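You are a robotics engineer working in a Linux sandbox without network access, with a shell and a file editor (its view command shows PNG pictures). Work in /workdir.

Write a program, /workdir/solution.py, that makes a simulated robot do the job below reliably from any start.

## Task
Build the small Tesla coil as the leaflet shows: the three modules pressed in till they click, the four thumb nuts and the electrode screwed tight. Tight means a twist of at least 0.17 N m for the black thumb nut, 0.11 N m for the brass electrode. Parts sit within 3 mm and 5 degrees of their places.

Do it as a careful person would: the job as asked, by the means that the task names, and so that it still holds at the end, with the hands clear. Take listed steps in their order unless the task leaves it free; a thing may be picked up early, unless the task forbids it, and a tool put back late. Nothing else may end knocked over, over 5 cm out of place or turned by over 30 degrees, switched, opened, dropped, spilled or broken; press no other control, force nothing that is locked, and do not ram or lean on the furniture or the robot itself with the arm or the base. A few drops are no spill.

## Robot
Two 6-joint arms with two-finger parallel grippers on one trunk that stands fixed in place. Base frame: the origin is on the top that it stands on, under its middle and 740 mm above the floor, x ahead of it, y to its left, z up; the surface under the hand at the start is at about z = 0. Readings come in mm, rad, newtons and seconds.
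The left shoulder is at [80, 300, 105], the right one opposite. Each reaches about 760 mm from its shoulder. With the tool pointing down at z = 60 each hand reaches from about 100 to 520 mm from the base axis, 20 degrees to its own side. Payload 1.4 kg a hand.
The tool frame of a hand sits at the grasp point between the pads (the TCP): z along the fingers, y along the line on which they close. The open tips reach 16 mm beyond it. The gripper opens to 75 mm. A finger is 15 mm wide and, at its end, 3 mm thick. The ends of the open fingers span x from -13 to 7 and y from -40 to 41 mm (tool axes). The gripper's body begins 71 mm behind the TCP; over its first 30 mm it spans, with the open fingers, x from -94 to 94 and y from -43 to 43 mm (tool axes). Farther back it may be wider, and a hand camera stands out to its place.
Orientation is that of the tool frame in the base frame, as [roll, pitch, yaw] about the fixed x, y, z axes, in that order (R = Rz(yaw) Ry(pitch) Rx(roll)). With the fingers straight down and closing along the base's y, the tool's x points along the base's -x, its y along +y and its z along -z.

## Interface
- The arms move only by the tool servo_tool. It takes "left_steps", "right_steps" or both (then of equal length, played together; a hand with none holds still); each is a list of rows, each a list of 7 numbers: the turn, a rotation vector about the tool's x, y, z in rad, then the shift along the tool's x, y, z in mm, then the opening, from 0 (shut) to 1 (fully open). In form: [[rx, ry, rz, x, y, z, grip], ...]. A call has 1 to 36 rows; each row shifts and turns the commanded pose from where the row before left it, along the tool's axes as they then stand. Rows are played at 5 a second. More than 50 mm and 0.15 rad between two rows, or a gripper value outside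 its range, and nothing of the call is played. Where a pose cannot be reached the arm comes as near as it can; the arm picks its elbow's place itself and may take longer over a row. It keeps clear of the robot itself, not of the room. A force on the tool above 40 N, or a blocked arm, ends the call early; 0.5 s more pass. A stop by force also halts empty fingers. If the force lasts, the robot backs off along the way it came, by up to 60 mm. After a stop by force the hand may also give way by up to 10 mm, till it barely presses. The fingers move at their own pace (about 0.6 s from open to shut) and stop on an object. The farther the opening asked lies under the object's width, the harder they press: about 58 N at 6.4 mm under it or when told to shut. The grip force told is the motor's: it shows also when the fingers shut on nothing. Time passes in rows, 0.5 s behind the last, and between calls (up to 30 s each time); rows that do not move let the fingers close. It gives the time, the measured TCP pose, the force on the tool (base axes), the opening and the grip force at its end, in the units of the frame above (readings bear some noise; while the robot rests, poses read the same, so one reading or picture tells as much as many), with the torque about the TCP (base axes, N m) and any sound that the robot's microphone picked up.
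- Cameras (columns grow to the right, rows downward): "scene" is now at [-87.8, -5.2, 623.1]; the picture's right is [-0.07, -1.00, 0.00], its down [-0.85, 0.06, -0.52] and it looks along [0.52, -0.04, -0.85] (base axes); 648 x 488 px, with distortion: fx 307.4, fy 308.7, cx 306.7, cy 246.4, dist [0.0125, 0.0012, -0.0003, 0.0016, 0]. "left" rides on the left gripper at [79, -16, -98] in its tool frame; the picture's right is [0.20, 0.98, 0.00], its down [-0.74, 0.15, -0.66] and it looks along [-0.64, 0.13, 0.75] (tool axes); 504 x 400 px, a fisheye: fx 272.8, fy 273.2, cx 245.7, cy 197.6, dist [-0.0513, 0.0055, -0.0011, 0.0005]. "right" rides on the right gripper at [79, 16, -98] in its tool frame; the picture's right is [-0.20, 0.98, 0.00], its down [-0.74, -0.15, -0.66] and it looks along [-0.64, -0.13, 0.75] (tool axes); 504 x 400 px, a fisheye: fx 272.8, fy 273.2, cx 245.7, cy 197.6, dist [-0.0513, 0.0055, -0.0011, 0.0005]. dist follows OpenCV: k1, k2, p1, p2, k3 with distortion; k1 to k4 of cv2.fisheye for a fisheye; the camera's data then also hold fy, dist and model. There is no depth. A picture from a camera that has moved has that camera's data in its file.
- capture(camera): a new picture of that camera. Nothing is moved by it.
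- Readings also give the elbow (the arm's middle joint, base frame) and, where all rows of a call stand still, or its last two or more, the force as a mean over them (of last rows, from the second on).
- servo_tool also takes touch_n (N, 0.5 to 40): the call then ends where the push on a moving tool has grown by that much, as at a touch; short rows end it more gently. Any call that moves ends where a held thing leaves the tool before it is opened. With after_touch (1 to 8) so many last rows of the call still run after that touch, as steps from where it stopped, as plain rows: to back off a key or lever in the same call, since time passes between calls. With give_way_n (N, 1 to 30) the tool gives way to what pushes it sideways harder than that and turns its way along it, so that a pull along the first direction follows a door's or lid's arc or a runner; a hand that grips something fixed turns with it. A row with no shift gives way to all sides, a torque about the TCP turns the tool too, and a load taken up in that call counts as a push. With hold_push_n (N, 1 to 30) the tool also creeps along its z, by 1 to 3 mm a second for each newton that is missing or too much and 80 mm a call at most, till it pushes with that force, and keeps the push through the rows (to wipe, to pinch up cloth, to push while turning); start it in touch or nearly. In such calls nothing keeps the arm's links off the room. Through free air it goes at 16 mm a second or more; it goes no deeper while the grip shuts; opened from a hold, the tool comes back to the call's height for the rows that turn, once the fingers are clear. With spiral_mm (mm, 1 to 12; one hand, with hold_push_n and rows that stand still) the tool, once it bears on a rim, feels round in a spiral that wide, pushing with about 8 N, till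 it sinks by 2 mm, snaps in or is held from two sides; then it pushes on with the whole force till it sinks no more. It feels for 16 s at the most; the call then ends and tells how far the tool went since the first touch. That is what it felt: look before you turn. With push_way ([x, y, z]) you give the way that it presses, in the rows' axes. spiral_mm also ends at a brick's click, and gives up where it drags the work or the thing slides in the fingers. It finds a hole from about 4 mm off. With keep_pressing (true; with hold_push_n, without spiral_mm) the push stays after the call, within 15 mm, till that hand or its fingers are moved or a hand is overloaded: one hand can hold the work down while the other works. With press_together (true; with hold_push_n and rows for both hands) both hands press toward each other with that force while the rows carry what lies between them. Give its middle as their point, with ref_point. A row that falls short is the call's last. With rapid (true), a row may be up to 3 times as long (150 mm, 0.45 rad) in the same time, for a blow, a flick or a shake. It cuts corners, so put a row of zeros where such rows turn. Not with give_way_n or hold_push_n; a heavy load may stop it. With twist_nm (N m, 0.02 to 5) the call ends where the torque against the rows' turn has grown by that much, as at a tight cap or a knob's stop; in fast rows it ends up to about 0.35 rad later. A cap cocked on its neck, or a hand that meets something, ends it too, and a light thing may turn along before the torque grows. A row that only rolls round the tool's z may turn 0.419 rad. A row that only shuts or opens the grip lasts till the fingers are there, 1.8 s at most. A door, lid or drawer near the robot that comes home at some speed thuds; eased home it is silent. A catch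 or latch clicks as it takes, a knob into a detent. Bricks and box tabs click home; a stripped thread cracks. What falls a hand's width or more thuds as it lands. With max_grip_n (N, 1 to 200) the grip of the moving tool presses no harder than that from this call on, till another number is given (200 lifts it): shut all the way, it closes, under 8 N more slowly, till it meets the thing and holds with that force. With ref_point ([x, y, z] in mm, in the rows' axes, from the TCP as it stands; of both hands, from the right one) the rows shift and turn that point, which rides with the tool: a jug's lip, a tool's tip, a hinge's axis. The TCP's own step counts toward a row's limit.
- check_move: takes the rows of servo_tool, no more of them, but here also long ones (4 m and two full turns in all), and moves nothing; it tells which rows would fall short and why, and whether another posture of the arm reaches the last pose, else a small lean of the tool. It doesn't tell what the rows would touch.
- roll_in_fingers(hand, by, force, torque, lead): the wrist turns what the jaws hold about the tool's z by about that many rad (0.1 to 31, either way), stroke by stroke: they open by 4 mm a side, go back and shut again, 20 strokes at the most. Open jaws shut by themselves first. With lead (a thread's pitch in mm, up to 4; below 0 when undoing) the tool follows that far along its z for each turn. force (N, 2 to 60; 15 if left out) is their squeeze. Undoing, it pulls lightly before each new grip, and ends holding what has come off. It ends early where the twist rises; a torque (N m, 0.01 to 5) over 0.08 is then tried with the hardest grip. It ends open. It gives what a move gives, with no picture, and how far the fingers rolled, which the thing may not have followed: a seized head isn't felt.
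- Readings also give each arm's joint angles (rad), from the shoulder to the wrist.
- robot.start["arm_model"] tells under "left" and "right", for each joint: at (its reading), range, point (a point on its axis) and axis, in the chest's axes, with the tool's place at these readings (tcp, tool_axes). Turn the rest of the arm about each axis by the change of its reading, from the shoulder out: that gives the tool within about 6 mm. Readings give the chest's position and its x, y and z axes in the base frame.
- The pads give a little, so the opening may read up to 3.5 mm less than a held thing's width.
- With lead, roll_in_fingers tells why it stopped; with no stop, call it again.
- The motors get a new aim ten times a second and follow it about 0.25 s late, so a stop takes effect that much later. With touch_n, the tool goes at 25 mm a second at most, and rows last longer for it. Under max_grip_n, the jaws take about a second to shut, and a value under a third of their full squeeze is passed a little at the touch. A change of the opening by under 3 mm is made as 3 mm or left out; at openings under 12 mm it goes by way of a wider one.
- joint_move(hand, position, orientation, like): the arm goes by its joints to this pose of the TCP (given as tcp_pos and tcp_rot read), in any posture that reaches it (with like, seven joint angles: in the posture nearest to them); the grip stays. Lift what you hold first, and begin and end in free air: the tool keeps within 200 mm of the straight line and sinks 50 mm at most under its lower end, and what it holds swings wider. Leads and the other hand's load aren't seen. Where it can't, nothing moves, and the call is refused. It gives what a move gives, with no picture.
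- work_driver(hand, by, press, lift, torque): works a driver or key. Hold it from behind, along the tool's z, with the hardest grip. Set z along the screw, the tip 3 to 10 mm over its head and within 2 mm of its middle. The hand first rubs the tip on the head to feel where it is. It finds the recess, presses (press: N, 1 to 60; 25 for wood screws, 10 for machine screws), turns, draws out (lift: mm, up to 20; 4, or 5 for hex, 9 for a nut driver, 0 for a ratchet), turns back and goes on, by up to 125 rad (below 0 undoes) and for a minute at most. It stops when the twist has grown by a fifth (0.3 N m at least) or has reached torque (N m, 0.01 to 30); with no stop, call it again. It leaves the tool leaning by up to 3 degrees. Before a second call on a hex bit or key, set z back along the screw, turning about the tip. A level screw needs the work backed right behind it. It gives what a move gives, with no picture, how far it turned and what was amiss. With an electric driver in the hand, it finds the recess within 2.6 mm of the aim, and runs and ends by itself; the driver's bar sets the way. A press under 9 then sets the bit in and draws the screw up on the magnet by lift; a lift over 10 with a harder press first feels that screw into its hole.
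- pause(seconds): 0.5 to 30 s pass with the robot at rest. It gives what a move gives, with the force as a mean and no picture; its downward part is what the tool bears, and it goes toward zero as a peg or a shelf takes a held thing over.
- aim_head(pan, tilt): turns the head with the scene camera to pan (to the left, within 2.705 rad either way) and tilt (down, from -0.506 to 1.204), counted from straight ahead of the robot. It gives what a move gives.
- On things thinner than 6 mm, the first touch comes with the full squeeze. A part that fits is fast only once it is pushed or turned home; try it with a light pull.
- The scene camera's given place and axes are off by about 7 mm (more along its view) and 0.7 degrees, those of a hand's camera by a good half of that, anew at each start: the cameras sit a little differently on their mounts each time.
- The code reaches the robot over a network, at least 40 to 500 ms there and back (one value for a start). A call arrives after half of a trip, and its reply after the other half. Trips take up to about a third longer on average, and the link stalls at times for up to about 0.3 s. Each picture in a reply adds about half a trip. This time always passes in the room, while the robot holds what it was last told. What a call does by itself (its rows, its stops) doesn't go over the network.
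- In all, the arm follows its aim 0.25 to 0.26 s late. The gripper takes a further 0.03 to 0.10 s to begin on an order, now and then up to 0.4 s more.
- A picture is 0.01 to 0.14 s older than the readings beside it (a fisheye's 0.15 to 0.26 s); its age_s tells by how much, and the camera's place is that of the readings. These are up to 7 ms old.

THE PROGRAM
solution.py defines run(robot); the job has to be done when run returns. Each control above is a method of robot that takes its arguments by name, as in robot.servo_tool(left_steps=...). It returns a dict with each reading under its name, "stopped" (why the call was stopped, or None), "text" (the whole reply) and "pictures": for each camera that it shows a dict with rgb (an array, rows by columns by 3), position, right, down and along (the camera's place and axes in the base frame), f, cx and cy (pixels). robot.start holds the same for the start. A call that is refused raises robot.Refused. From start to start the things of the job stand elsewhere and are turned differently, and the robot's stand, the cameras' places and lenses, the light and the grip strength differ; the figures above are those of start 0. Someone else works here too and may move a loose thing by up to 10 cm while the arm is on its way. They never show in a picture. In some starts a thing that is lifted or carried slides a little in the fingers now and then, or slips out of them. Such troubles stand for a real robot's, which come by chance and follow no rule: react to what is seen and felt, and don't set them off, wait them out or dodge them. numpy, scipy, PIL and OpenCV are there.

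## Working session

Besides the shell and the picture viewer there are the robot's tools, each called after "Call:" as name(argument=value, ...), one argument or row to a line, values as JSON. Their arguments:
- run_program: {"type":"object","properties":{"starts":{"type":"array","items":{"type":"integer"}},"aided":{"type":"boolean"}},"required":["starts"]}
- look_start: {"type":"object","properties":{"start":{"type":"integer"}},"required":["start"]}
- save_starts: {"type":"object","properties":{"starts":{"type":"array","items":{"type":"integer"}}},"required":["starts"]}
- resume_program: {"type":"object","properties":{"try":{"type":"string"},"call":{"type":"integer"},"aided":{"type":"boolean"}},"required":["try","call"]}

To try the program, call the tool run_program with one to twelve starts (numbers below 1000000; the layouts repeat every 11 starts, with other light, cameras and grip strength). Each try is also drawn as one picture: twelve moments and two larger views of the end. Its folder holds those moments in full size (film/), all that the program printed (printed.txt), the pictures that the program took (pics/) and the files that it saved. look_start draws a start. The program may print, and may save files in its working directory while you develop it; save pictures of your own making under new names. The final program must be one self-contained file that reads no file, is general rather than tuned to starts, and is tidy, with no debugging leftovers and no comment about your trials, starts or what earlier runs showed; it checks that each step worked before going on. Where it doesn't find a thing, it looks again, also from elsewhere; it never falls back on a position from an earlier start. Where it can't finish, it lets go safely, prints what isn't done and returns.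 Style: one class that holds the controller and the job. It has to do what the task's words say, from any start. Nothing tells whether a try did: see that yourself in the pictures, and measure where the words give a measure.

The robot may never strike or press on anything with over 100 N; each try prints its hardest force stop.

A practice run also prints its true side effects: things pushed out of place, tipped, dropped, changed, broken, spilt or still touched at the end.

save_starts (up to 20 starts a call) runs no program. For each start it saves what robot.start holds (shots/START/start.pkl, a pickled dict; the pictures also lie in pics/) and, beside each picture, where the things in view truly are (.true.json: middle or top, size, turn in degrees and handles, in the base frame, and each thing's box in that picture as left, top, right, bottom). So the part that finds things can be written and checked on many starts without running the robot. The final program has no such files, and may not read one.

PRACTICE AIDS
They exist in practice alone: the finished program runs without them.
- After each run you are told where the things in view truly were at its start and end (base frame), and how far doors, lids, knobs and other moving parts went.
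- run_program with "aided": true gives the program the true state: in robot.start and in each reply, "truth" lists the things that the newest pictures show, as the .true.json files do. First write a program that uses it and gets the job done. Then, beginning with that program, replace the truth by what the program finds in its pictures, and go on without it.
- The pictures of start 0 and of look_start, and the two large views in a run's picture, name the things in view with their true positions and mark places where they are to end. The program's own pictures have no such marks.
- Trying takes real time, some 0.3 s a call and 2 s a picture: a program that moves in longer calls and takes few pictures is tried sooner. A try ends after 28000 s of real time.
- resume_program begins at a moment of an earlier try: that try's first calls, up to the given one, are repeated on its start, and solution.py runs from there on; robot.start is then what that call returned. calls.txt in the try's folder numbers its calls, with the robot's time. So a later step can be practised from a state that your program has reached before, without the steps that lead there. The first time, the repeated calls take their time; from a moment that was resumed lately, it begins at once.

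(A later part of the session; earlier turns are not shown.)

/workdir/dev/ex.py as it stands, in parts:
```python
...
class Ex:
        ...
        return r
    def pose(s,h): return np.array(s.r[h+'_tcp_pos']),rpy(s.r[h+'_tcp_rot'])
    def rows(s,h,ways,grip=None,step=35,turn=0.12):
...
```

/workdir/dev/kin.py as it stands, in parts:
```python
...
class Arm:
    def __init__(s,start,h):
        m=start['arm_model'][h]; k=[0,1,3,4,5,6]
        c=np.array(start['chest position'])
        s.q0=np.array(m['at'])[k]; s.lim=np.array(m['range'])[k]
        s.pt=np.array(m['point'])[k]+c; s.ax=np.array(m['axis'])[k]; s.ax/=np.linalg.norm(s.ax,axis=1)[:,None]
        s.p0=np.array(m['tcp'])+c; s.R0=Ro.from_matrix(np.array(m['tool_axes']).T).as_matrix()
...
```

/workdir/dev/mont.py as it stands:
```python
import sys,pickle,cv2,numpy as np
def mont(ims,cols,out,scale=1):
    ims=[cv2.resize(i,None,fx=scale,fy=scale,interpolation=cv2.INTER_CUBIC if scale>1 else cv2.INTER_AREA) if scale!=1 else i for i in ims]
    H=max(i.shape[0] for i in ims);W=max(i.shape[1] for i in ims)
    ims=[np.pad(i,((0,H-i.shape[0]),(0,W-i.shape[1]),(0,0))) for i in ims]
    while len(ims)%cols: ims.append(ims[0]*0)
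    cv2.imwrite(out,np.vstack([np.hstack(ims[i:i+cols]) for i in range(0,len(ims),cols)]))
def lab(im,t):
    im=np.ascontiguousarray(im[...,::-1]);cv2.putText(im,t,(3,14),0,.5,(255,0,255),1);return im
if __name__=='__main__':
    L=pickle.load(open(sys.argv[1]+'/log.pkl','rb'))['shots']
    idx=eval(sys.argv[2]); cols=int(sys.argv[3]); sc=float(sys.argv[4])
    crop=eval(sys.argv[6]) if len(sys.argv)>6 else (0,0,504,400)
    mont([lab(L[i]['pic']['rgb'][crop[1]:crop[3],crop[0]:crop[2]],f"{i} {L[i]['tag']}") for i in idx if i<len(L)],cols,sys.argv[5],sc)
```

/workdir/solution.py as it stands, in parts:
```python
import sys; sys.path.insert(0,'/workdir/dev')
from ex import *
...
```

View /workdir/v/a.png

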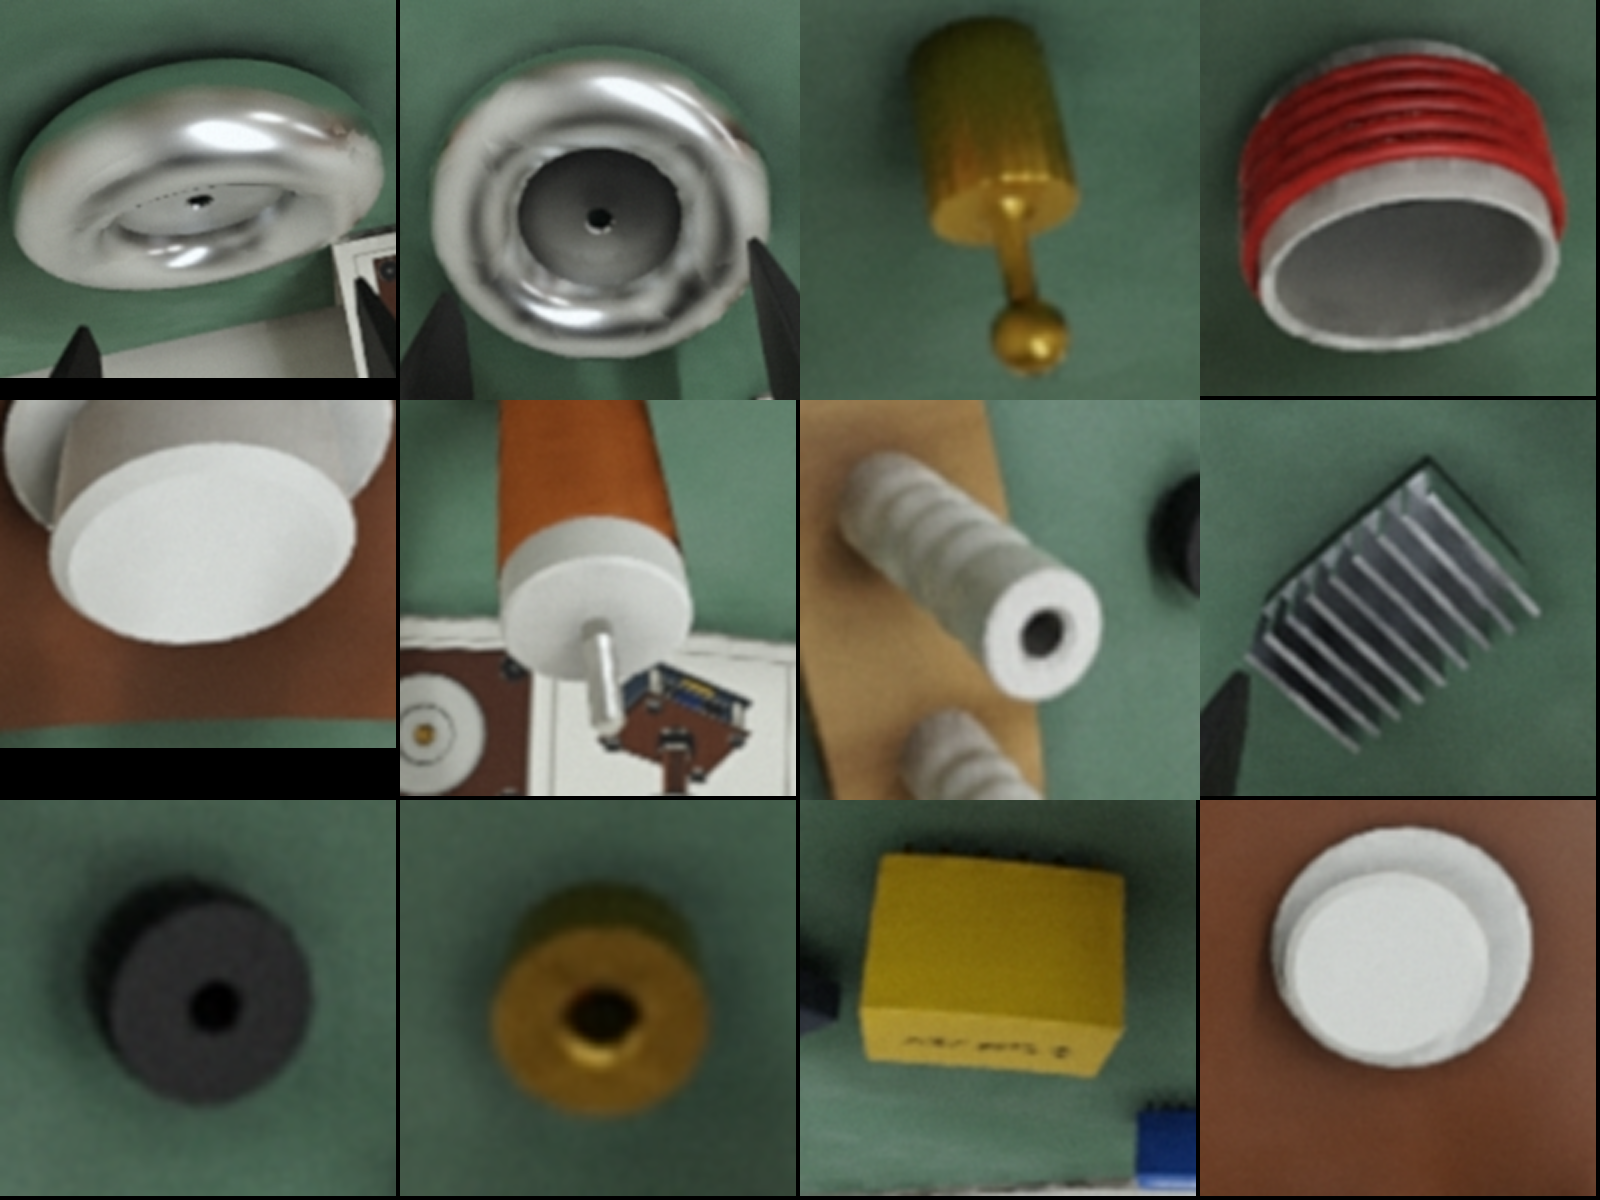

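```bash
cd /workdir; cat > dev/vis.py <<'EOF'
import cv2
import numpy as np
from collections import namedtuple
from types import SimpleNamespace
from scipy.spatial.transform import Rotation

# ---------------------------------------------------------------- frames


def frame(position=(0, 0, 0), turn=(0, 0, 0)):
    """A 4 x 4 pose from a position and a rotation vector."""
    pose = np.eye(4)
    pose[:3, :3] = cv2.Rodrigues(np.array(turn, float))[0]
    pose[:3, 3] = position
    return pose


def flat(x, y, z=0.0, yaw=0.0):
    return frame((x, y, z), (0, 0, yaw))


def inverse(pose):
    out = np.eye(4)
    out[:3, :3] = pose[:3, :3].T
    out[:3, 3] = -out[:3, :3] @ pose[:3, 3]
    return out


def carry(pose, points):
    return np.asarray(points, float) @ pose[:3, :3].T + pose[:3, 3]


def turn_of(pose):
    return Rotation.from_matrix(pose[:3, :3]).as_rotvec()


def yaw_of(pose):
    return np.arctan2(pose[1, 0] - pose[0, 1], pose[0, 0] + pose[1, 1])


def nudge(pose, step, about=None):
    """The pose shifted by step[:3] and turned by step[3:] about a point (its origin), in outer axes."""
    about = pose[:3, 3] if about is None else about
    return frame(about + step[:3], step[3:]) @ frame(-about) @ pose


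def gap(pose, origin):
    """The step by which nudge takes origin to pose."""
    return np.r_[pose[:3, 3] - origin[:3, 3], turn_of(pose @ inverse(origin))]


def unit(vectors):
    return vectors / (np.linalg.norm(vectors, axis=-1, keepdims=True) + 1e-12)


# ---------------------------------------------------------------- solids

Block = namedtuple("Block", "corners colour")
Tube = namedtuple("Tube", "x y z0 z1 radius bore colour")
BLOCK_FACES = np.array([(0, 3, 2, 1), (4, 5, 6, 7), (0, 1, 5, 4), (1, 2, 6, 5), (2, 3, 7, 6), (3, 0, 4, 7)])
BLOCK_EDGES = np.array([(k + s, (k + 1) % 4 + s) for s in (0, 4) for k in range(4)] + [(k, k + 4) for k in range(4)])
TABLE = np.array((80.0, 120.0, 95.0))


def wedge(z0, low, z1, high, colour):
    """A block between two level rectangles, each (x0, x1, y0, y1)."""
    corners = [(r[i], r[j], z) for z, r in ((z0, low), (z1, high)) for i, j in ((0, 2), (1, 2), (1, 3), (0, 3))]
    return Block(np.array(corners, float), colour)


def box(x, y, z0, z1, length, width, colour):
    rect = (x - length / 2, x + length / 2, y - width / 2, y + width / 2)
    return wedge(z0, rect, z1, rect, colour)


def shape(*solids):
    """Packs blocks and tubes for ray casting."""
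    blocks = [s for s in solids if isinstance(s, Block)]
    tubes = [s for s in solids if isinstance(s, Tube)]
    corners = np.array([b.corners for b in blocks]).reshape(-1, 8, 3)
    quads = corners[:, BLOCK_FACES]
    normals = unit(np.cross(quads[:, :, 2] - quads[:, :, 0], quads[:, :, 3] - quads[:, :, 1]))
    sizes = np.array([t[:6] for t in tubes], float).reshape(-1, 6)
    ends = [corners.reshape(-1, 3)] + [[(x - r, y - r, z0), (x + r, y + r, z1)] for x, y, z0, z1, r, _ in sizes]
    low, high = np.vstack(ends).min(0), np.vstack(ends).max(0)
    return SimpleNamespace(corners=corners, normals=normals, offsets=(normals * quads.mean(2)).sum(-1), tubes=sizes,
                           colours=np.array([s.colour for s in blocks + tubes], float), low=low, high=high,
                           middle=(low + high) / 2, reach=np.linalg.norm(high - low) / 2 + 1)


def cast_shape(body, eye, rays):
    """For rays from the eye (in the body's frame): distance to the body, the solid that is met and its normal."""
    count = np.arange(len(rays))
    distances, normals = [], []
    if len(body.corners):
        slope = np.einsum("nk,bfk->nbf", rays, body.normals) + 1e-12
        times = (body.offsets - body.normals @ eye) / slope
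        entries = np.where(slope < 0, times, -np.inf)
        entry, leave = entries.max(2), np.where(slope > 0, times, np.inf).min(2)
        distances.append(np.where((entry < leave) & (entry > 0), entry, np.inf))
        normals.append(body.normals[np.arange(len(body.corners)), entries.argmax(2)])
    if len(body.tubes):
        x, y, z0, z1, radius, bore = body.tubes.T
        ex, ey = eye[0] - x, eye[1] - y
        dx, dy, dz = rays[:, :1], rays[:, 1:2], rays[:, 2:] + 1e-12
        level = dx * dx + dy * dy + 1e-12
        nearest = -(ex * dx + ey * dy) / level
        miss = ex * ex + ey * ey - nearest * nearest * level
        outer = np.sqrt(np.maximum(radius * radius - miss, 0) / level)
        inner = np.sqrt(np.maximum(bore * bore - miss, 0) / level)
        cap_in = np.minimum((z0 - eye[2]) / dz, (z1 - eye[2]) / dz)
        cap_out = np.maximum((z0 - eye[2]) / dz, (z1 - eye[2]) / dz)
        entry, leave = np.maximum(nearest - outer, cap_in), np.minimum(nearest + outer, cap_out)
        in_bore = np.abs(entry - nearest) < inner
        entry = np.where(in_bore, nearest + inner, entry)
        distances.append(np.where((entry < leave) & (entry > 0), entry, np.inf))
        on_cap = entry == cap_in
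        wall = unit(np.stack([ex + entry * dx, ey + entry * dy, 0 * entry], -1)) * np.where(in_bore, -1, 1)[..., None]
        normals.append(np.where(on_cap[..., None], -np.sign(dz)[..., None] * np.array((0, 0, 1)), wall))
    distances, normals = np.hstack(distances), np.hstack(normals)
    first = distances.argmin(1)
    return distances[count, first], first, normals[count, first]


def cast(scene, eye, rays):
    """Distance, shaded colour and owner (-1: none) of what the rays meet in a list of (shape, pose)."""
    distance, owner = np.full(len(rays), np.inf), np.full(len(rays), -1)
    colour = np.tile(TABLE, (len(rays), 1))
    for index, (body, pose) in enumerate(scene):
        toward = carry(pose, body.middle) - eye
        near = np.flatnonzero(toward @ toward - np.maximum(rays @ toward, 0) ** 2 < body.reach ** 2)
        if len(near):
            far, solid, normal = cast_shape(body, carry(inverse(pose), eye), rays[near] @ pose[:3, :3])
            hit = far < distance[near]
            light = 0.6 + 0.4 * np.maximum(normal[hit] @ pose[2, :3], 0)
            distance[near[hit]], owner[near[hit]] = far[hit], index
            colour[near[hit]] = body.colours[solid[hit]] * light[:, None]
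    return distance, colour, owner


def outline(body, eye, spacing):
    """Points and tangents along a body's edges and silhouettes, in its own frame."""
    points, tangents = [], []
    lines = [pair for corners in body.corners for pair in corners[BLOCK_EDGES]]
    for x, y, z0, z1, radius, bore in body.tubes:
        for r in (radius, bore):
            angle = np.linspace(0, 2 * np.pi, int(6.28 * r / spacing) + 8, endpoint=False)
            for z in (z0, z1) if r else ():
                points.append(np.c_[x + r * np.cos(angle), y + r * np.sin(angle), z + 0 * angle])
                tangents.append(np.c_[-np.sin(angle), np.cos(angle), 0 * angle])
        away = np.hypot(eye[0] - x, eye[1] - y)
        for side in (-1, 1) if away > radius else ():
            angle = np.arctan2(eye[1] - y, eye[0] - x) + side * np.arccos(radius / away)
            lines.append(np.array([(x + radius * np.cos(angle), y + radius * np.sin(angle), z) for z in (z0, z1)]))
    for start, end in lines:
        count = int(np.linalg.norm(end - start) / spacing - 0.13)
        if count:
            points.append(start + (end - start) * ((np.arange(count) + 1) / (count + 1))[:, None])
            tangents.append(np.tile(unit(end - start), (count, 1)))
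    return np.vstack(points), np.vstack(tangents)


# ---------------------------------------------------------------- pictures


def make_view(picture):
    """A picture with its lens and told pose; the colours are balanced on the table's green."""
    rgb = picture["rgb"].astype(np.float32)
    red, green, blue = cv2.split(cv2.blur(rgb, (5, 5)))
    table = (green > 1.2 * red) & (green > 1.08 * blue) & (green > 45)
    if table.sum() > 3000:
        rgb *= np.clip(TABLE / np.median(rgb[table], axis=0), 0.6, 2.0).astype(np.float32)
    pose = np.eye(4)
    pose[:3, :3] = Rotation.from_matrix(np.array([picture[k] for k in ("right", "down", "along")]).T).as_matrix()
    pose[:3, 3] = picture["position"]
    return SimpleNamespace(rgb=rgb, pose=pose, focal=np.array([picture["f"], picture["fy"]]), slopes={},
                           centre=np.array([picture["cx"], picture["cy"]]), dist=np.array(picture["dist"]),
                           fisheye=picture["model"] == "fisheye")


def project(view, points):
    """Pixels of points given in the camera's frame."""
    x, y, z = np.moveaxis(points, -1, 0)
    k = view.dist
    if view.fisheye:
        radius = np.hypot(x, y) + 1e-12
        angle = np.minimum(np.arctan2(radius, z), 1.5)
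        a = angle * angle
        scale = angle * (1 + a * (k[0] + a * (k[1] + a * (k[2] + a * k[3])))) / radius
        u, v = x * scale, y * scale
    else:
        x, y = x / np.maximum(z, 1), y / np.maximum(z, 1)
        a = x * x + y * y
        scale = 1 + a * (k[0] + a * (k[1] + a * k[4]))
        u = x * scale + 2 * k[2] * x * y + k[3] * (a + 2 * x * x)
        v = y * scale + k[2] * (a + 2 * y * y) + 2 * k[3] * x * y
    return np.stack([u, v], -1) * view.focal + view.centre


def sight_lines(view, pixels):
    """Unit rays through pixels, in the camera's frame."""
    plain = (np.array(pixels, float).reshape(-1, 1, 2) - view.centre) / view.focal
    undistort = cv2.fisheye.undistortPoints if view.fisheye else cv2.undistortPoints
    plain = undistort(plain, np.eye(3), view.dist).reshape(-1, 2)
    return unit(np.c_[plain, np.ones(len(plain))])


def in_picture(view, pixels, margin=3):
    height, width = view.rgb.shape[:2]
    inside = ((pixels >= margin) & (pixels < (width - 1 - margin, height - 1 - margin))).all(-1)
    if view.fisheye:
        inside &= np.linalg.norm((pixels - view.centre) / view.focal, axis=-1) < 0.97
    return inside


def read_at(image, pixels):
    grid = pixels.reshape(-1, pixels.shape[-2], 2).astype(np.float32)
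    values = cv2.remap(image, grid, None, cv2.INTER_LINEAR, borderMode=cv2.BORDER_REPLICATE)
    return values.reshape(*pixels.shape[:-1], -1)


def slopes(view, blur):
    """Colour gradients along the picture's columns and rows, scaled so that a step reads about its height."""
    if blur not in view.slopes:
        smooth = cv2.GaussianBlur(view.rgb, (0, 0), blur)
        gain = 2.5 * np.hypot(blur, 1.1) / 8
        view.slopes[blur] = [cv2.Sobel(smooth, -1, dx, 1 - dx, scale=gain) for dx in (1, 0)]
    return view.slopes[blur]


def visible_edges(view, camera, scene, index, pixels_apart=4.0):
    """The edge points of scene[index] that the camera should see, with the colour step across each."""
    body, pose = scene[index]
    eye = camera[:3, 3]
    spacing = pixels_apart * np.linalg.norm(carry(pose, body.middle) - eye) / view.focal[0]
    points, tangents = outline(body, carry(inverse(pose), eye), spacing)
    keep = in_picture(view, project(view, carry(inverse(camera) @ pose, points)))
    points, tangents = points[keep], tangents[keep]
    sight = carry(pose, points) - eye
    distance = np.linalg.norm(sight, axis=1)
    rays = unit(sight)
    across = np.cross(tangents @ pose[:3, :3].T, rays)
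    keep = (cast(scene, eye, rays)[0] > distance - 0.4) & (np.linalg.norm(across, axis=1) > 0.25)
    points, distance, rays, across = points[keep], distance[keep], rays[keep], unit(across[keep])
    sides = [cast(scene, eye, unit(rays + across * reach / view.focal[0])) for reach in (0.9, -0.9, 3.0, -3.0)]
    step = sides[0][1] - sides[1][1]
    keep = np.linalg.norm(step, axis=1) > 22
    for far, _, owner in sides:
        keep &= (owner == index) | (far > distance - 6)
    narrow = np.maximum(*[np.linalg.norm(sides[k][1] - sides[k + 2][1], axis=1) for k in (0, 1)]) > 22
    return SimpleNamespace(points=points[keep], across=across[keep] @ pose[:3, :3], step=step[keep], narrow=narrow[keep])


def edge_pixels(view, edges, poses):
    """Pixels and picture normals of the edge points for one or many poses of the body in the camera's frame."""
    turned = np.swapaxes(poses[..., :3, :3], -1, -2)
    points = edges.points @ turned + poses[..., None, :3, 3]
    pixels = project(view, points)
    along = project(view, points + 0.01 * np.cross(edges.across @ turned, unit(points))) - pixels
    return pixels, unit(along[..., ::-1] * (1, -1))


def edge_match(view, edges, pixels, normals, blur):
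    """From 0 to 1 for each edge point: how well the picture shows the expected colour step there."""
    by_x, by_y = (read_at(image, pixels) for image in slopes(view, blur))
    seen = ((by_x * normals[..., :1] + by_y * normals[..., 1:]) * unit(edges.step)).sum(-1)
    whole = np.sqrt((by_x * by_x + by_y * by_y).sum(-1))
    size = np.linalg.norm(edges.step, axis=1)
    match = np.maximum(seen / (whole + 2), 0) ** 3 * np.tanh(whole / (0.3 * size + 8))
    return match * in_picture(view, pixels, 1)


def find_edges(view, edges, pose, reach):
    """Seeks each edge along its normal; gives the pixels found, the normals and a weight for each."""
    pixels, normals = edge_pixels(view, edges, pose)
    offsets = np.arange(-reach - 1, reach + 1.01, 0.5)
    probes = pixels[:, None] + offsets[:, None] * normals[:, None]
    by_x, by_y = (read_at(image, probes) for image in slopes(view, 0.6))
    normal, colour = normals[:, None], unit(edges.step)[:, None]
    seen = np.maximum(((by_x * normal[..., :1] + by_y * normal[..., 1:]) * colour).sum(-1), 0)
    whole = np.sqrt((by_x * by_x + by_y * by_y).sum(-1))
    left, middle, right = seen[:, :-2], seen[:, 1:-1], seen[:, 2:]
    size = np.linalg.norm(edges.step, axis=1)[:, None]
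    quality = (middle / (whole[:, 1:-1] + 2)) ** 2 * np.tanh(middle / (0.3 * size + 8))
    quality *= (middle >= left) & (middle > right)
    best = (quality * np.exp(-0.5 * (offsets[1:-1] / (0.7 * reach)) ** 2)).argmax(1)
    row = np.arange(len(best))
    left, middle, right = left[row, best], middle[row, best], right[row, best]
    offset = offsets[1:-1][best] + 0.25 * (right - left) / np.maximum(2 * middle - left - right, 1e-3)
    weight = quality[row, best] ** 2 * np.where(edges.narrow, 0.4, 1.0)
    return pixels + (offset * (weight > 0))[:, None] * normals, normals, weight
EOF
cat > dev/geo.py <<'EOF'
from vis import *
WHITE,YELLOW,BLUE,GREY,BLACK,BROWN=(225,225,222),(205,170,25),(30,85,195),(140,143,152),(45,45,47),(145,80,52)
SLATE,BRASS,RED,COPPER,WOOD,STEEL=(70,82,112),(165,125,35),(215,45,45),(230,125,50),(175,130,75),(235,232,228)
G=dict(px=180,py=150,pz=13,rx=75,ry=60,tz=81,tr=3,t0=62,pcx=126,pcy=105,pcz=14.5,sz=25.7,wall=2.5,gx=-32.3,gy=16.5,gl=52,gw=36,yx=35,yy=16.5,yl=46,yw=28,bx=0,by=-34.2,bl=36,bw=26,lx=57,ly=-64.7,lw=13.3,
 dx=180,dy=150,dz=5,hr=3.6,hx=75,hy=60,fr=22,fz=11,ur=16,uz=31,
 nr=12.3,nz=13,nb=3,ir=8.5,ib=3.5,iz=48,cr=11,cz=12,cb=3.5,
 pr=25.5,pb=23,pz1=34,wr=28.5,w0=4,w1=28,sr=19,s0=8,s1=114,s2=122,s3=144,str_=3,
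 er=9,e1=24,e2=38,es=2,eb=4,e3=44.5,yz0=3,yz1=34,yL=40,yW=22,bz0=3,bz1=26,bL=30,bW=20,gz0=3,gz1=12,gz2=34,gL=46,gW=30,
 wz=15,wb=3.5,wR=25)
def socket(x,y,l,w,g,c):
    t=g.wall
    return [box(x+s*(l-t)/2,y,g.pcz,g.sz,t,w,c) for s in(-1,1)]+[box(x,y+s*(w-t)/2,g.pcz,g.sz,l,t,c) for s in(-1,1)]+[box(x,y,g.pcz,g.pcz+1,l-t,w-t,tuple(.7*np.array(c)))]
def models(G):
    g=SimpleNamespace(**G);M={}
    C=[(-1,-1),(1,-1),(1,1),(-1,1)]
    M['coil base']=shape(box(0,0,3,g.pz,g.px,g.py,SLATE),box(0,0,g.pz-1,g.pcz,g.pcx,g.pcy,(35,35,35)),box(0,g.ly,g.pz-1,g.pz+.2,g.lx,g.lw,YELLOW),
      *socket(g.gx,g.gy,g.gl,g.gw,g,GREY),*socket(g.yx,g.yy,g.yl,g.yw,g,YELLOW),*socket(g.bx,g.by,g.bl,g.bw,g,BLUE),
      *[Tube(a*g.rx,b*g.ry,g.t0,g.tz,g.tr,0,(280,277,272)) for a,b in C],*[Tube(a*g.rx,b*g.ry,g.pz,g.t0,2.9,0,(105,130,140)) for a,b in C])
    M['brown deck plate']=shape(box(0,0,0,g.dz,g.dx,g.dy,BROWN),*[Tube(a*g.hx,b*g.hy,g.dz-.1,g.dz+.05,g.hr,0,(35,28,22)) for a,b in C],Tube(0,0,g.dz,g.fz,g.fr,0,WHITE),Tube(0,0,g.fz,g.uz,g.ur,0,WHITE))
    M['black thumb nut']=shape(Tube(0,0,0,g.nz,g.nr,0,(58,58,60)),Tube(0,0,g.nz-.1,g.nz+.05,g.nb,0,(8,8,8)))
    M['white insulator']=shape(Tube(0,0,0,g.iz,g.ir,0,WHITE),Tube(0,0,g.iz-.1,g.iz+.05,g.ib,0,(50,48,45)))
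    M['brass collar']=shape(Tube(0,0,0,g.cz,g.cr,0,BRASS),Tube(0,0,g.cz-.1,g.cz+.05,g.cb,0,(30,25,10)))
    M['red primary coil']=shape(Tube(0,0,0,g.pz1,g.pr,g.pb,WHITE),Tube(0,0,g.w0,g.w1,g.wr,g.pr,RED))
    M['slim secondary coil']=shape(Tube(0,0,0,g.s0,g.sr,0,WHITE),Tube(0,0,g.s0,g.s1,g.sr,0,COPPER),Tube(0,0,g.s1,g.s2,g.sr,0,WHITE),Tube(0,0,g.s2,g.s3,g.str_,0,STEEL))
    M['brass electrode']=shape(Tube(0,0,0,g.e1,g.er,0,BRASS),Tube(0,0,g.e1,g.e2,g.es,0,(220,165,45)),Tube(0,0,g.e2,g.e3-1.5,g.eb,0,(220,165,45)))
    M['yellow tank capacitor']=shape(box(0,0,g.yz0,g.yz1,g.yL,g.yW,YELLOW))
    M['blue driver module']=shape(box(0,0,g.bz0,g.bz1,g.bL,g.bW,BLUE))
    M['finned bridge module']=shape(box(0,0,g.gz0,g.gz2,g.gL,g.gW,(130,130,135)))
    M['small toroid']=shape(Tube(0,0,g.wz-.1,g.wz,g.wb,0,(10,10,10)),Tube(0,0,g.wz-2,g.wz-.05,g.wR,0,(150,150,150)))
    return M
def fingers(w):
    c=(45,45,45)
    return shape(*[wedge(-72,(-62,9,*sorted((s*(w/2-1),s*(w/2+32)))),17,(-12,8,*sorted((s*(w/2-1),s*(w/2+4)))),c) for s in(-1,1)],box(-45,0,-130,-70,100,170,c))
def draw(view,cam,scene,idx,s=2,im=None):
    im=cv2.resize(np.clip(view.rgb,0,255).astype(np.uint8)[...,::-1],None,fx=s,fy=s,interpolation=cv2.INTER_CUBIC) if im is None else im
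    for i in idx:
        e=visible_edges(view,cam,scene,i)
        if len(e.points)==0: continue
        px,n=edge_pixels(view,e,inverse(cam)@scene[i][1])
        for p in px: cv2.circle(im,tuple(np.int32(((p+.5)*s-.5)*16)),8 if s<3 else 14,(255,0,255),-1,cv2.LINE_AA,4)
    return im
EOF
cat > /tmp/a.py <<'EOF'
import sys; sys.path.insert(0,'/workdir/dev')
from geo import *
import pickle,time
from mont import mont
D=pickle.load(open('runs/003_start0/log.pkl','rb'));L=D['shots']
M=models(G)
def scene_of(s,i):
    T={}
    for t in [t for q in L for t in q['r']['truth']]:
        if t['name']=='brown deck plate' and (t['centre'][0]<200)!=(i>=24): continue
        T[(t['name'],tuple(t['centre']))]=t
    return [(k[0],flat(*t['centre'][:2],t['foot_top_z'][0],np.radians(t['yaw']))) for k,t in sorted(T.items())]
def fitcam(v,cam,sc,idx,reaches):
    for reach in reaches:
        E=[(visible_edges(v,cam,sc,k),sc[k][1]) for k in idx];E=[(e,p) for e,p in E if len(e.points)]
        F=[find_edges(v,e,inverse(cam)@p,reach) for e,p in E]
        P=np.vstack([carry(p,e.points) for e,p in E]);U,N,W=[np.concatenate([f[k] for f in F]) for k in range(3)]
        for it in range(4):
            res=lambda c:((project(v,carry(inverse(c),P))-U)*N).sum(1)
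            r=res(cam);J=np.array([(res(nudge(cam,d*1e-4))-r)/1e-4 for d in np.eye(6)]).T
            w=W/(1+(r/(0.25*reach))**2)**2
            cam=nudge(cam,-np.linalg.solve(J.T@(J*w[:,None])+np.diag([.01]*3+[100]*3),J.T@(w*r)))
    return cam,np.sqrt((w*r*r).sum()/w.sum()),w.sum(),len(w)
def coarse(v,cam,sc,idx):
    rng=np.random.default_rng(0)
    for blur,sg,n in((4,1,2500),(3,.4,1000),(2,.15,600)):
        E=[(visible_edges(v,cam,sc,k,10),sc[k][1]) for k in idx];E=[(e,p) for e,p in E if len(e.points)]
        cams=[nudge(cam,d*sg) for d in rng.normal(size=(n,6))*[4,4,4,.025,.025,.025]]+[cam]
        I=np.array([inverse(c) for c in cams])
        S=sum(edge_match(v,e,*edge_pixels(v,e,I@p),blur).sum(1) for e,p in E)
        cam=cams[S.argmax()]
    return cam
if __name__=='__main__':
  out={};ims=[]
  for i,s in enumerate(L):
    if s['cam']=='scene' or i in(17,18,19,20,21,42,44,46):continue
    t=time.time();h=s['cam'];v=make_view(s['pic']);S=scene_of(s,i)
    tool=np.eye(4);tool[:3,:3]=Rotation.from_euler('xyz',s['r'][h+'_tcp_rot']).as_matrix();tool[:3,3]=s['r'][h+'_tcp_pos']
    mount=inverse(tool)@v.pose
    prev=[o for o in out.values() if o['h']==h]
    cam=v.pose@(inverse(prev[0]['read'])@prev[0]['cam']) if prev else (nudge(v.pose,np.r_[0,0,0,np.radians([3,-3,-6])]) if h=='left' else v.pose)
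    idx=range(len(S))
    mk=lambda cam:[(M[n],p) for n,p in S]+[(fingers(75),cam@inverse(mount))]
    cam=coarse(v,cam,mk(cam),idx)
    for rr in((4,3),(2,1.5)): cam,rms,ws,n=fitcam(v,cam,mk(cam),idx,rr)
    d=gap(cam@inverse(mount),tool)
    print(i,h,s['tag'],np.round(d[:3],1),np.round(np.degrees(d[3:]),1),'tool axes',np.round(d[:3]@tool[:3,:3],1),np.round(np.degrees(d[3:])@tool[:3,:3],1),round(rms,2),int(ws),n,round(time.time()-t,1))
    out[i]=dict(h=h,read=v.pose,cam=cam,mount=mount,tool=tool,S=S,q=s['r'][h+'_joint angles'],ws=ws,n=n)
    if i in(4,13,23,34): ims.append(draw(v,cam,mk(cam),idx)[:520])
  mont(ims,2,'v/a.png');pickle.dump(out,open('dev/cams3.pkl','wb'))
EOF
cp /tmp/a.py dev/cal0.py; python3 dev/cal0.py
```

```text
Traceback (most recent call last):
  File "/workdir/dev/cal0.py", line 44, in <module>
    cam=coarse(v,cam,mk(cam),idx)
                     ~~^^^^^
  File "/workdir/dev/cal0.py", line 43, in <lambda>
    mk=lambda cam:[(M[n],p) for n,p in S]+[(fingers(75),cam@inverse(mount))]
                    ~^^^
KeyError: 'coil leaflet'
```

View /workdir/v/a.png

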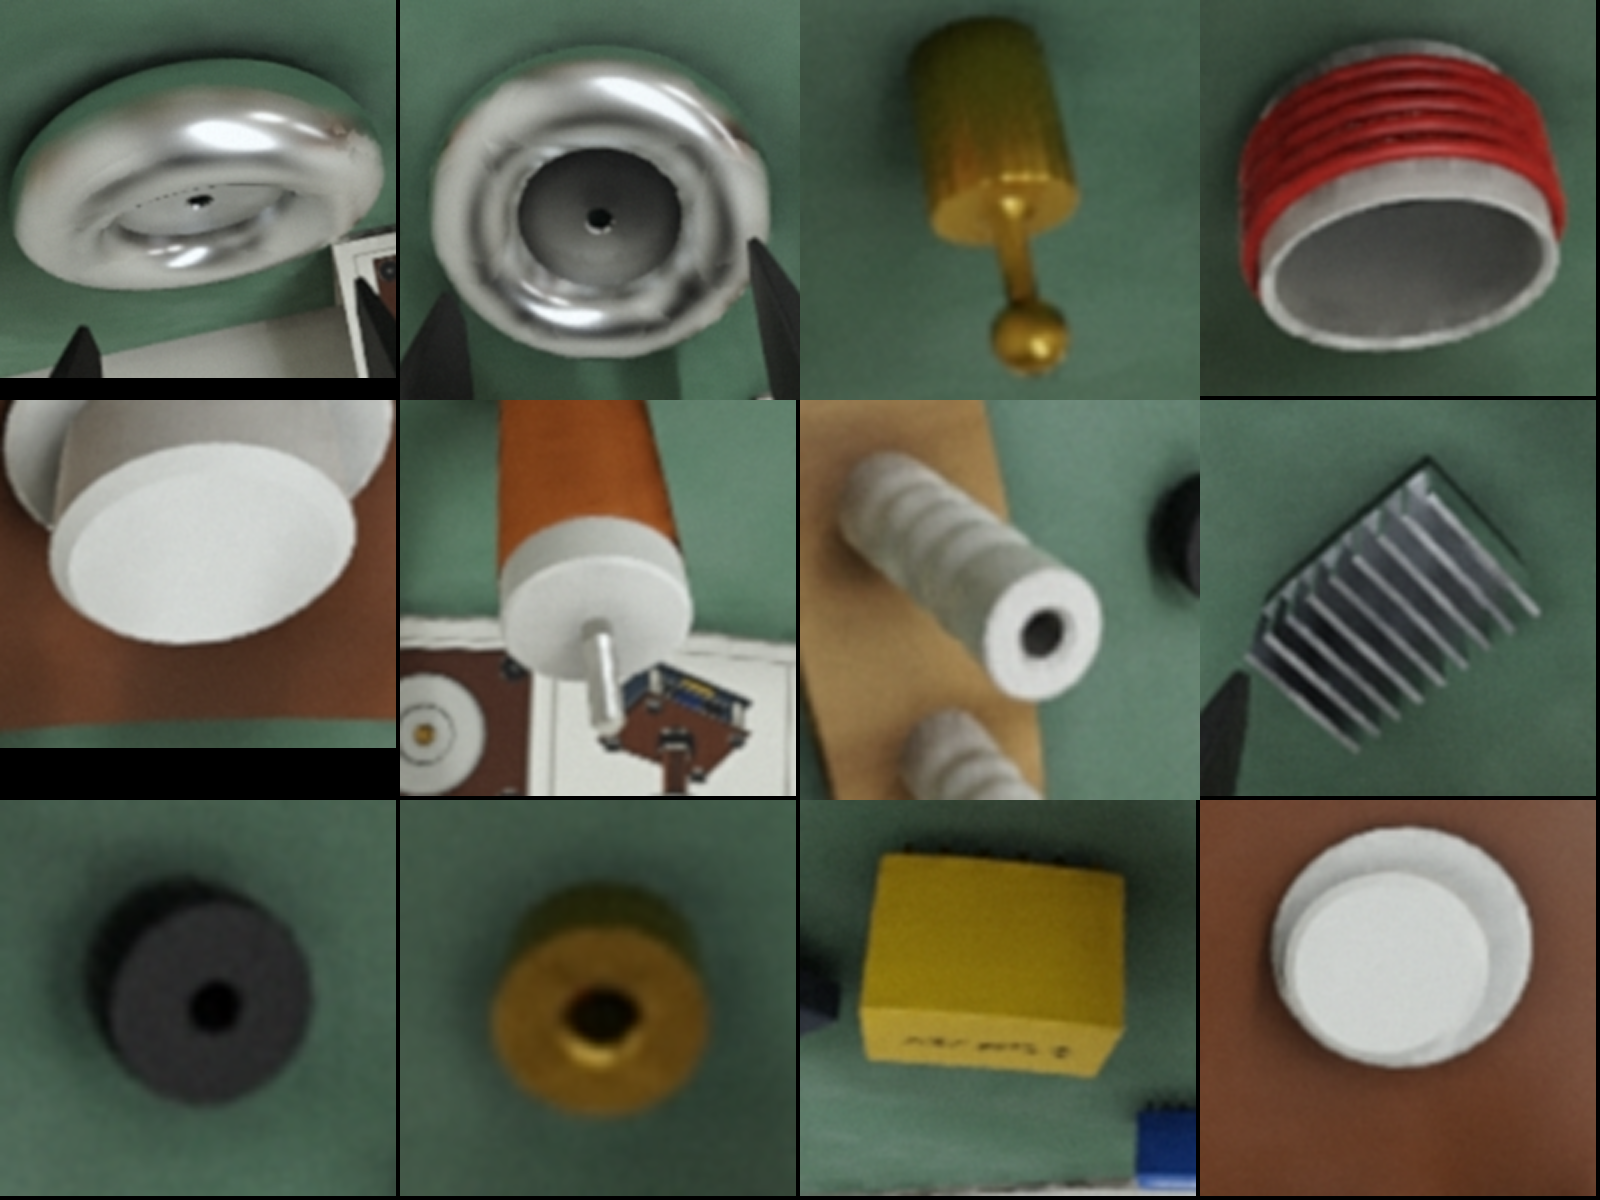

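```bash
cd /workdir; python3 - <<'EOF'
import pickle
L=pickle.load(open('runs/003_start0/log.pkl','rb'))['shots']
T={}
for t in [t for q in L for t in q['r']['truth']]: T[(t['name'],tuple(t['centre']))]=t
for k in sorted(T):
    if k[0] not in ('white insulator',): print({a:b for a,b in T[k].items() if a in('name','centre','size','yaw','tilt','foot_top_z')} if 'leaf' in k[0] or 'elec' in k[0] or 'rack' in k[0] else k)
EOF
sed -i "s/        if t\['name'\]=='brown deck plate' and/        if t['name'] not in M: continue\n&/" dev/cal0.py; python3 dev/cal0.py
```

```text
('black thumb nut', (190.0, 240.0, 7.0))
('black thumb nut', (190.0, 353.0, 7.0))
('black thumb nut', (289.0, 337.0, 7.0))
('black thumb nut', (410.0, 369.0, 7.0))
('blue driver module', (400.0, 182.0, 13.0))
('brass collar', (198.0, -369.0, 6.0))
{'name': 'brass electrode', 'centre': [344.0, -321.0, 22.0], 'size': [18.0, 18.0, 44.0], 'yaw': -156.0, 'tilt': 0, 'foot_top_z': [0.0, 45.0]}
('brown deck plate', (192.0, -218.0, 16.0))
('brown deck plate', (246.0, -190.0, 16.0))
('coil base', (231.0, 28.0, 41.0))
{'name': 'coil leaflet', 'centre': [595.0, 19.0, 133.0], 'size': [420.0, 193.0, 265.0], 'yaw': -88.0, 'tilt': 0, 'foot_top_z': [0.0, 265.0]}
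('finned bridge module', (134.0, 184.0, 17.0))
{'name': 'insulator rack', 'centre': [336.0, 266.0, 11.0], 'size': [44.0, 200.0, 22.0], 'yaw': -89.0, 'tilt': 0, 'foot_top_z': [0.0, 22.0]}
('red primary coil', (283.0, -387.0, 17.0))
('slim secondary coil', (378.0, -109.0, 72.0))
('small toroid', (401.0, -234.0, 14.0))
('yellow tank capacitor', (258.0, 181.0, 17.0))
0 left rack [-4.9  0.4  3.7] [ 3.6 -3.  -5.6] tool axes [ 4.9  0.3 -3.7] [-3.6 -2.9  5.6] 0.22 20 729 0.9
1 left base [-2.5  2.9  7.9] [-0.6 -7.6 -6.6] tool axes [ 3.8 -0.5 -7.9] [-6.  -4.7  6.6] 0.22 45 1379 1.5
2 left base [ 8.2  8.2 13.3] [-1.3 -2.8 -5.9] tool axes [  9.7   6.6 -13.3] [-3.  -0.8  5.9] 0.15 37 1342 1.5
3 left base [0.1 2.9 2.9] [ 4.6 -3.2 -6.3] tool axes [-0.   2.9 -2.9] [-4.7 -3.1  6.3] 0.25 46 1910 1.9
4 left base low [7.3 5.6 5.9] [ 5.7 -2.5 -4.9] tool axes [-8.5  3.5 -5.9] [-4.8 -3.9  4.9] 0.2 89 1743 1.7
5 left base low [ 4.6  0.8 10.4] [-3.9 -6.8 -6.8] tool axes [ -0.5   4.7 -10.4] [-5.5 -5.6  6.8] 0.21 57 1515 1.6
7 left base [-1.7  4.1  6.6] [-0.8 -7.8 -6.2] tool axes [ 4.4  0.6 -6.6] [-6.2 -4.7  6.2] 0.22 42 1378 1.4
8 left base lean [ 3.3  4.5 -0.9] [ 1.  -6.8 -4.1] tool axes [ 2.1  5.2 -0.6] [-2.2 -2.8  7.2] 0.24 50 1481 1.6
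9 left leaf [-5.5  4.9  4.7] [ 2.3 -7.6 -3.1] tool axes [ 3.6  2.6 -7.6] [-2.6 -6.3  5.1] 0.24 27 1512 1.7
10 left leaf [-12.5  11.   -2.7] [ 6.9 -3.4 -5.6] tool axes [12.   8.7 -8. ] [-1.3 -2.2  9.2] 0.2 15 401 0.6
11 left leaf [-17.5  14.   -4.6] [ 3.7 -3.3  0.2] tool axes [ 17.1  10.7 -10.8] [-3.1 -2.6  2.9] 0.2 10 331 0.6
12 left mod [3.  9.2 3.5] [ 4.  -3.6 -6.5] tool axes [ 1.9  9.5 -3.5] [-5.3 -1.2  6.5] 0.26 33 1444 1.6
13 left yellow [2.9 8.5 7.3] [ 3.2 -2.7 -5.9] tool axes [ 1.7  8.9 -7.2] [-4.2 -0.8  5.9] 0.24 36 1199 1.5
14 left yellow [-5.1  7.2 -1.3] [ 6.3 -8.7 -1.1] tool axes [ 6.6  3.6 -4.8] [-6.2 -4.3  7.8] 0.25 18 1065 1.4
15 left mod [ 1.6 11.   7.4] [ 3.  -5.4 -6.7] tool axes [ 4.  10.4 -7.3] [-5.3 -3.2  6.7] 0.24 27 1335 1.5
16 left fin [ 9.6  6.8 13.7] [ 1.  -8.  -5.6] tool axes [  0.5  11.7 -13.6] [-7.3 -3.5  5.6] 0.22 25 1260 1.3
22 left park [3.6 9.7 2.7] [ 4.9 -0.6 -5.4] tool axes [-1.7 10.2 -2.7] [-4.9  0.3  5.4] 0.2 32 962 1.2
23 right deck [-3.1 -8.3 -1.4] [ 1.5  0.6 -1. ] tool axes [ 6.8 -5.6  1.4] [-1.6 -0.2  1. ] 0.26 23 1807 1.7
24 right deck [ 1.5 -7.9  1.9] [ 3.1 -0.1 -2.8] tool axes [ 2.6 -7.5 -1.9] [-2.6 -1.7  2.8] 0.23 20 1285 1.4
25 right deck [-2.7 -2.5  6.1] [ 5.7 -1.5  0.5] tool axes [-1.3 -0.9 -7. ] [-3.5 -4.1  2.4] 0.2 23 1450 1.5
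26 right sec [ -2.6  -8.9 -14.7] [3.5 0.6 0.6] tool axes [13.2 -6.5  9.2] [-3.2 -1.2  1.2] 0.24 16 904 1.0
27 right sec [ -0.6  -7.5 -15.5] [3.1 3.  1.8] tool axes [11.4 -6.2 11.4] [-4.5  1.   0.5] 0.23 16 707 0.8
28 right sec [-9.2  0.5 -9.2] [ 2.6 -0.4  1.4] tool axes [11.8  5.  -2. ] [-2.3 -1.6  1. ] 0.23 17 721 0.9
29 right sec [-6.6 -0.6 -5.2] [-1.7  1.7  1.9] tool axes [7.5 2.7 2.8] [-0.1  2.3 -2. ] 0.23 18 1339 1.3
30 right tor [ -0.3   1.  -11. ] [ 7.4 -2.5 -1.4] tool axes [ 0.3  1.1 11. ] [-7.4 -2.6  1.4] 0.24 12 406 0.6
31 right tor [-12.4   6.2  -2.8] [ 2.9 -1.4  3.1] tool axes [10.8  6.1 -6.8] [-4.3 -1.4 -0.2] 0.24 11 490 0.6
32 right elec [0.6 3.5 1.2] [ 4.   2.1 -3.9] tool axes [-0.5  3.5 -1.2] [-4.   2.1  3.9] 0.24 17 556 0.7
33 right elec [-1.8  8.7 -4.3] [ 2.5 -0.8  3.8] tool axes [4.3 8.7 1.8] [-4.5 -0.8 -1. ] 0.18 26 575 0.7
34 right prim [ 0.   4.  -0.6] [ 2.1  1.8 -2.7] tool axes [1.3 3.7 0.7] [-1.3  2.4  2.7] 0.23 19 617 0.7
35 right prim [ 2.4  5.2 -2.8] [-0.  -2.3  2.8] tool axes [1.3 5.7 2.5] [-2.2 -2.2 -1.8] 0.2 27 544 0.6
36 right collar [-2.   8.5 -5.3] [ 4.4 -4.4 -2.6] tool axes [4.8 7.2 5.3] [-5.6 -2.6  2.7] 0.27 13 736 0.7
37 right collar [-0.2  7.1 -8. ] [ 6.  -6.1 -2.7] tool axes [2.7 6.6 8. ] [-7.7 -3.8  2.7] 0.25 17 731 0.8
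38 right base [0.5 2.  1.6] [ 3.1  2.9 -3.6] tool axes [-2.   0.6 -1.6] [-4.1 -1.1  3.6] 0.23 20 1158 1.1
39 right base [ 1.5 -7.1  3.7] [ 1.4  1.9 -2.5] tool axes [ 5.2 -5.  -3.8] [-2.3 -0.2  2.5] 0.21 32 1535 1.5
40 right base [ 1.7 -7.8  4.2] [ 0.8  2.  -4. ] tool axes [ 8.  -0.4 -4.1] [-1.9 -1.1  3.9] 0.22 21 1267 1.2
41 right base [-3.3 -7.2 -6.9] [3.  4.5 0.4] tool axes [7.5 2.5 6.9] [-4.8 -2.5 -0.4] 0.26 24 1387 1.4
43 left x [ 1.2  9.1 16.2] [ 6.1 -4.4 -5.4] tool axes [ -1.2   9.  -16.3] [-6.1 -4.4  5.4] 0.25 32 1310 1.3
45 left x [10.3  2.9  0.5] [-0.  -3.9 -4.1] tool axes [ 2.8 10.4 -0.6] [-4.  -0.1  4. ] 0.21 27 1147 1.2
```

```bash
cd /workdir; sed -i 's/along\[..., ::-1\] \* (1, -1)/along[..., ::-1] * (-1, 1)/' dev/vis.py; sed -i "s/,'tool axes',np.round(d\[:3\]@tool\[:3,:3\],1),np.round(np.degrees(d\[3:\])@tool\[:3,:3\],1),/,/" dev/cal0.py;  python3 dev/cal0.py
```

```text
0 left rack [3.3 5.4 1.4] [ 4.  -0.2 -5.6] 0.23 142 697 0.9
1 left base [ 9.6 -0.6  2.3] [ 2.7 -3.2 -5.9] 0.23 200 1379 1.4
2 left base [11.5 -3.7  2.7] [ 2.1 -2.9 -5.8] 0.23 184 1358 1.3
3 left base [ 5.3  3.6 -0.3] [ 3.3 -3.  -6. ] 0.25 290 1914 1.9
4 left base low [ 3.8  4.6 -0.5] [ 3.4 -2.5 -5.9] 0.25 297 1788 1.7
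5 left base low [10.6 -0.7  2. ] [ 2.4 -3.  -6. ] 0.22 265 1462 1.4
7 left base [10.5  0.1  2.1] [ 2.7 -3.3 -5.8] 0.23 196 1377 1.4
8 left base lean [7.2 3.7 1.7] [ 4.2 -4.7 -2.1] 0.24 198 1490 1.6
9 left leaf [7.1 3.8 3.4] [ 4.7 -4.  -3.4] 0.26 179 1477 1.4
10 left leaf [3.5 2.8 5.3] [ 6.1 -1.7 -1.4] 0.23 50 267 0.5
11 left leaf [-2.   6.9  5.4] [ 4.9 -4.  -2.6] 0.17 36 245 0.5
12 left mod [8.2 4.2 1.8] [ 3.8 -2.1 -5.8] 0.24 243 1452 1.3
13 left yellow [8.7 4.3 2.4] [ 3.7 -2.1 -5.8] 0.24 200 1186 1.2
14 left yellow [5.4 5.  0.9] [ 5.6 -2.9 -1.6] 0.23 124 1186 1.3
15 left mod [8.9 5.  1.8] [ 3.7 -2.8 -5.6] 0.24 219 1356 1.3
16 left fin [12.8  1.1  1.7] [ 3.  -3.5 -5.6] 0.21 191 1141 1.2
22 left park [4.  5.2 2.8] [ 4.1 -0.2 -5.6] 0.24 197 1012 1.0
23 right deck [-3.1  5.  -4.9] [-0.1  0.2 -2.9] 0.23 245 1833 1.6
24 right deck [-1.9  4.7 -5.1] [-0.2  0.3 -3. ] 0.21 180 1218 1.1
25 right deck [ 0.4  4.9 -4.4] [ 1.2  1.4 -2.1] 0.22 124 1458 1.4
26 right sec [-4.6  3.9 -4.5] [ 1.2  0.5 -2.6] 0.21 95 824 0.9
27 right sec [-1.9  5.5 -1.9] [ 0.9  1.5 -2.3] 0.23 47 528 0.7
28 right sec [2.3 6.4 3.1] [ 0.6  1.4 -0.5] 0.22 36 535 0.8
29 right sec [-2.9  6.2 -4.1] [ 0.8  0.8 -2.5] 0.23 129 1240 1.2
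30 right tor [ 1.6  4.1 -3.9] [ 1.1 -0.  -2.7] 0.21 49 421 0.6
31 right tor [ 3.4  3.6 -3.1] [ 2.3 -0.1 -2. ] 0.19 56 412 0.6
32 right elec [ 1.9  5.9 -2.5] [ 0.4  0.4 -3.1] 0.2 104 555 0.6
33 right elec [ 3.   6.2 -1.7] [ 2.3  0.4 -2.1] 0.24 46 520 0.6
34 right prim [ 4.8  5.6 -2.6] [ 1.9  0.6 -3.1] 0.21 120 626 0.7
35 right prim [ 5.5  5.1 -2.8] [ 3.4  0.3 -2.3] 0.24 67 532 0.6
36 right collar [ 3.5  8.  -2.1] [ 0.5 -0.6 -3.3] 0.21 96 681 0.7
37 right collar [ 3.2  7.3 -2.2] [ 0.7 -0.5 -3.5] 0.22 88 698 0.7
38 right base [-5.6  3.4 -4.9] [-0.3  0.2 -3. ] 0.24 145 1134 1.1
39 right base [-4.9  1.3 -7.3] [-0.7  0.4 -3. ] 0.25 188 1584 1.5
40 right base [-5.3 -3.6 -8.4] [-1.2  0.3 -3.3] 0.23 168 1289 1.2
41 right base [-6.7 -1.2 -7.5] [-1.1  0.4 -3. ] 0.23 198 1400 1.4
43 left x [5.8 4.2 0.3] [ 4.  -1.9 -5.7] 0.24 248 1378 1.2
45 left x [11.  -1.7  3.2] [ 3.2 -2.2 -5.7] 0.24 152 1055 1.1
```

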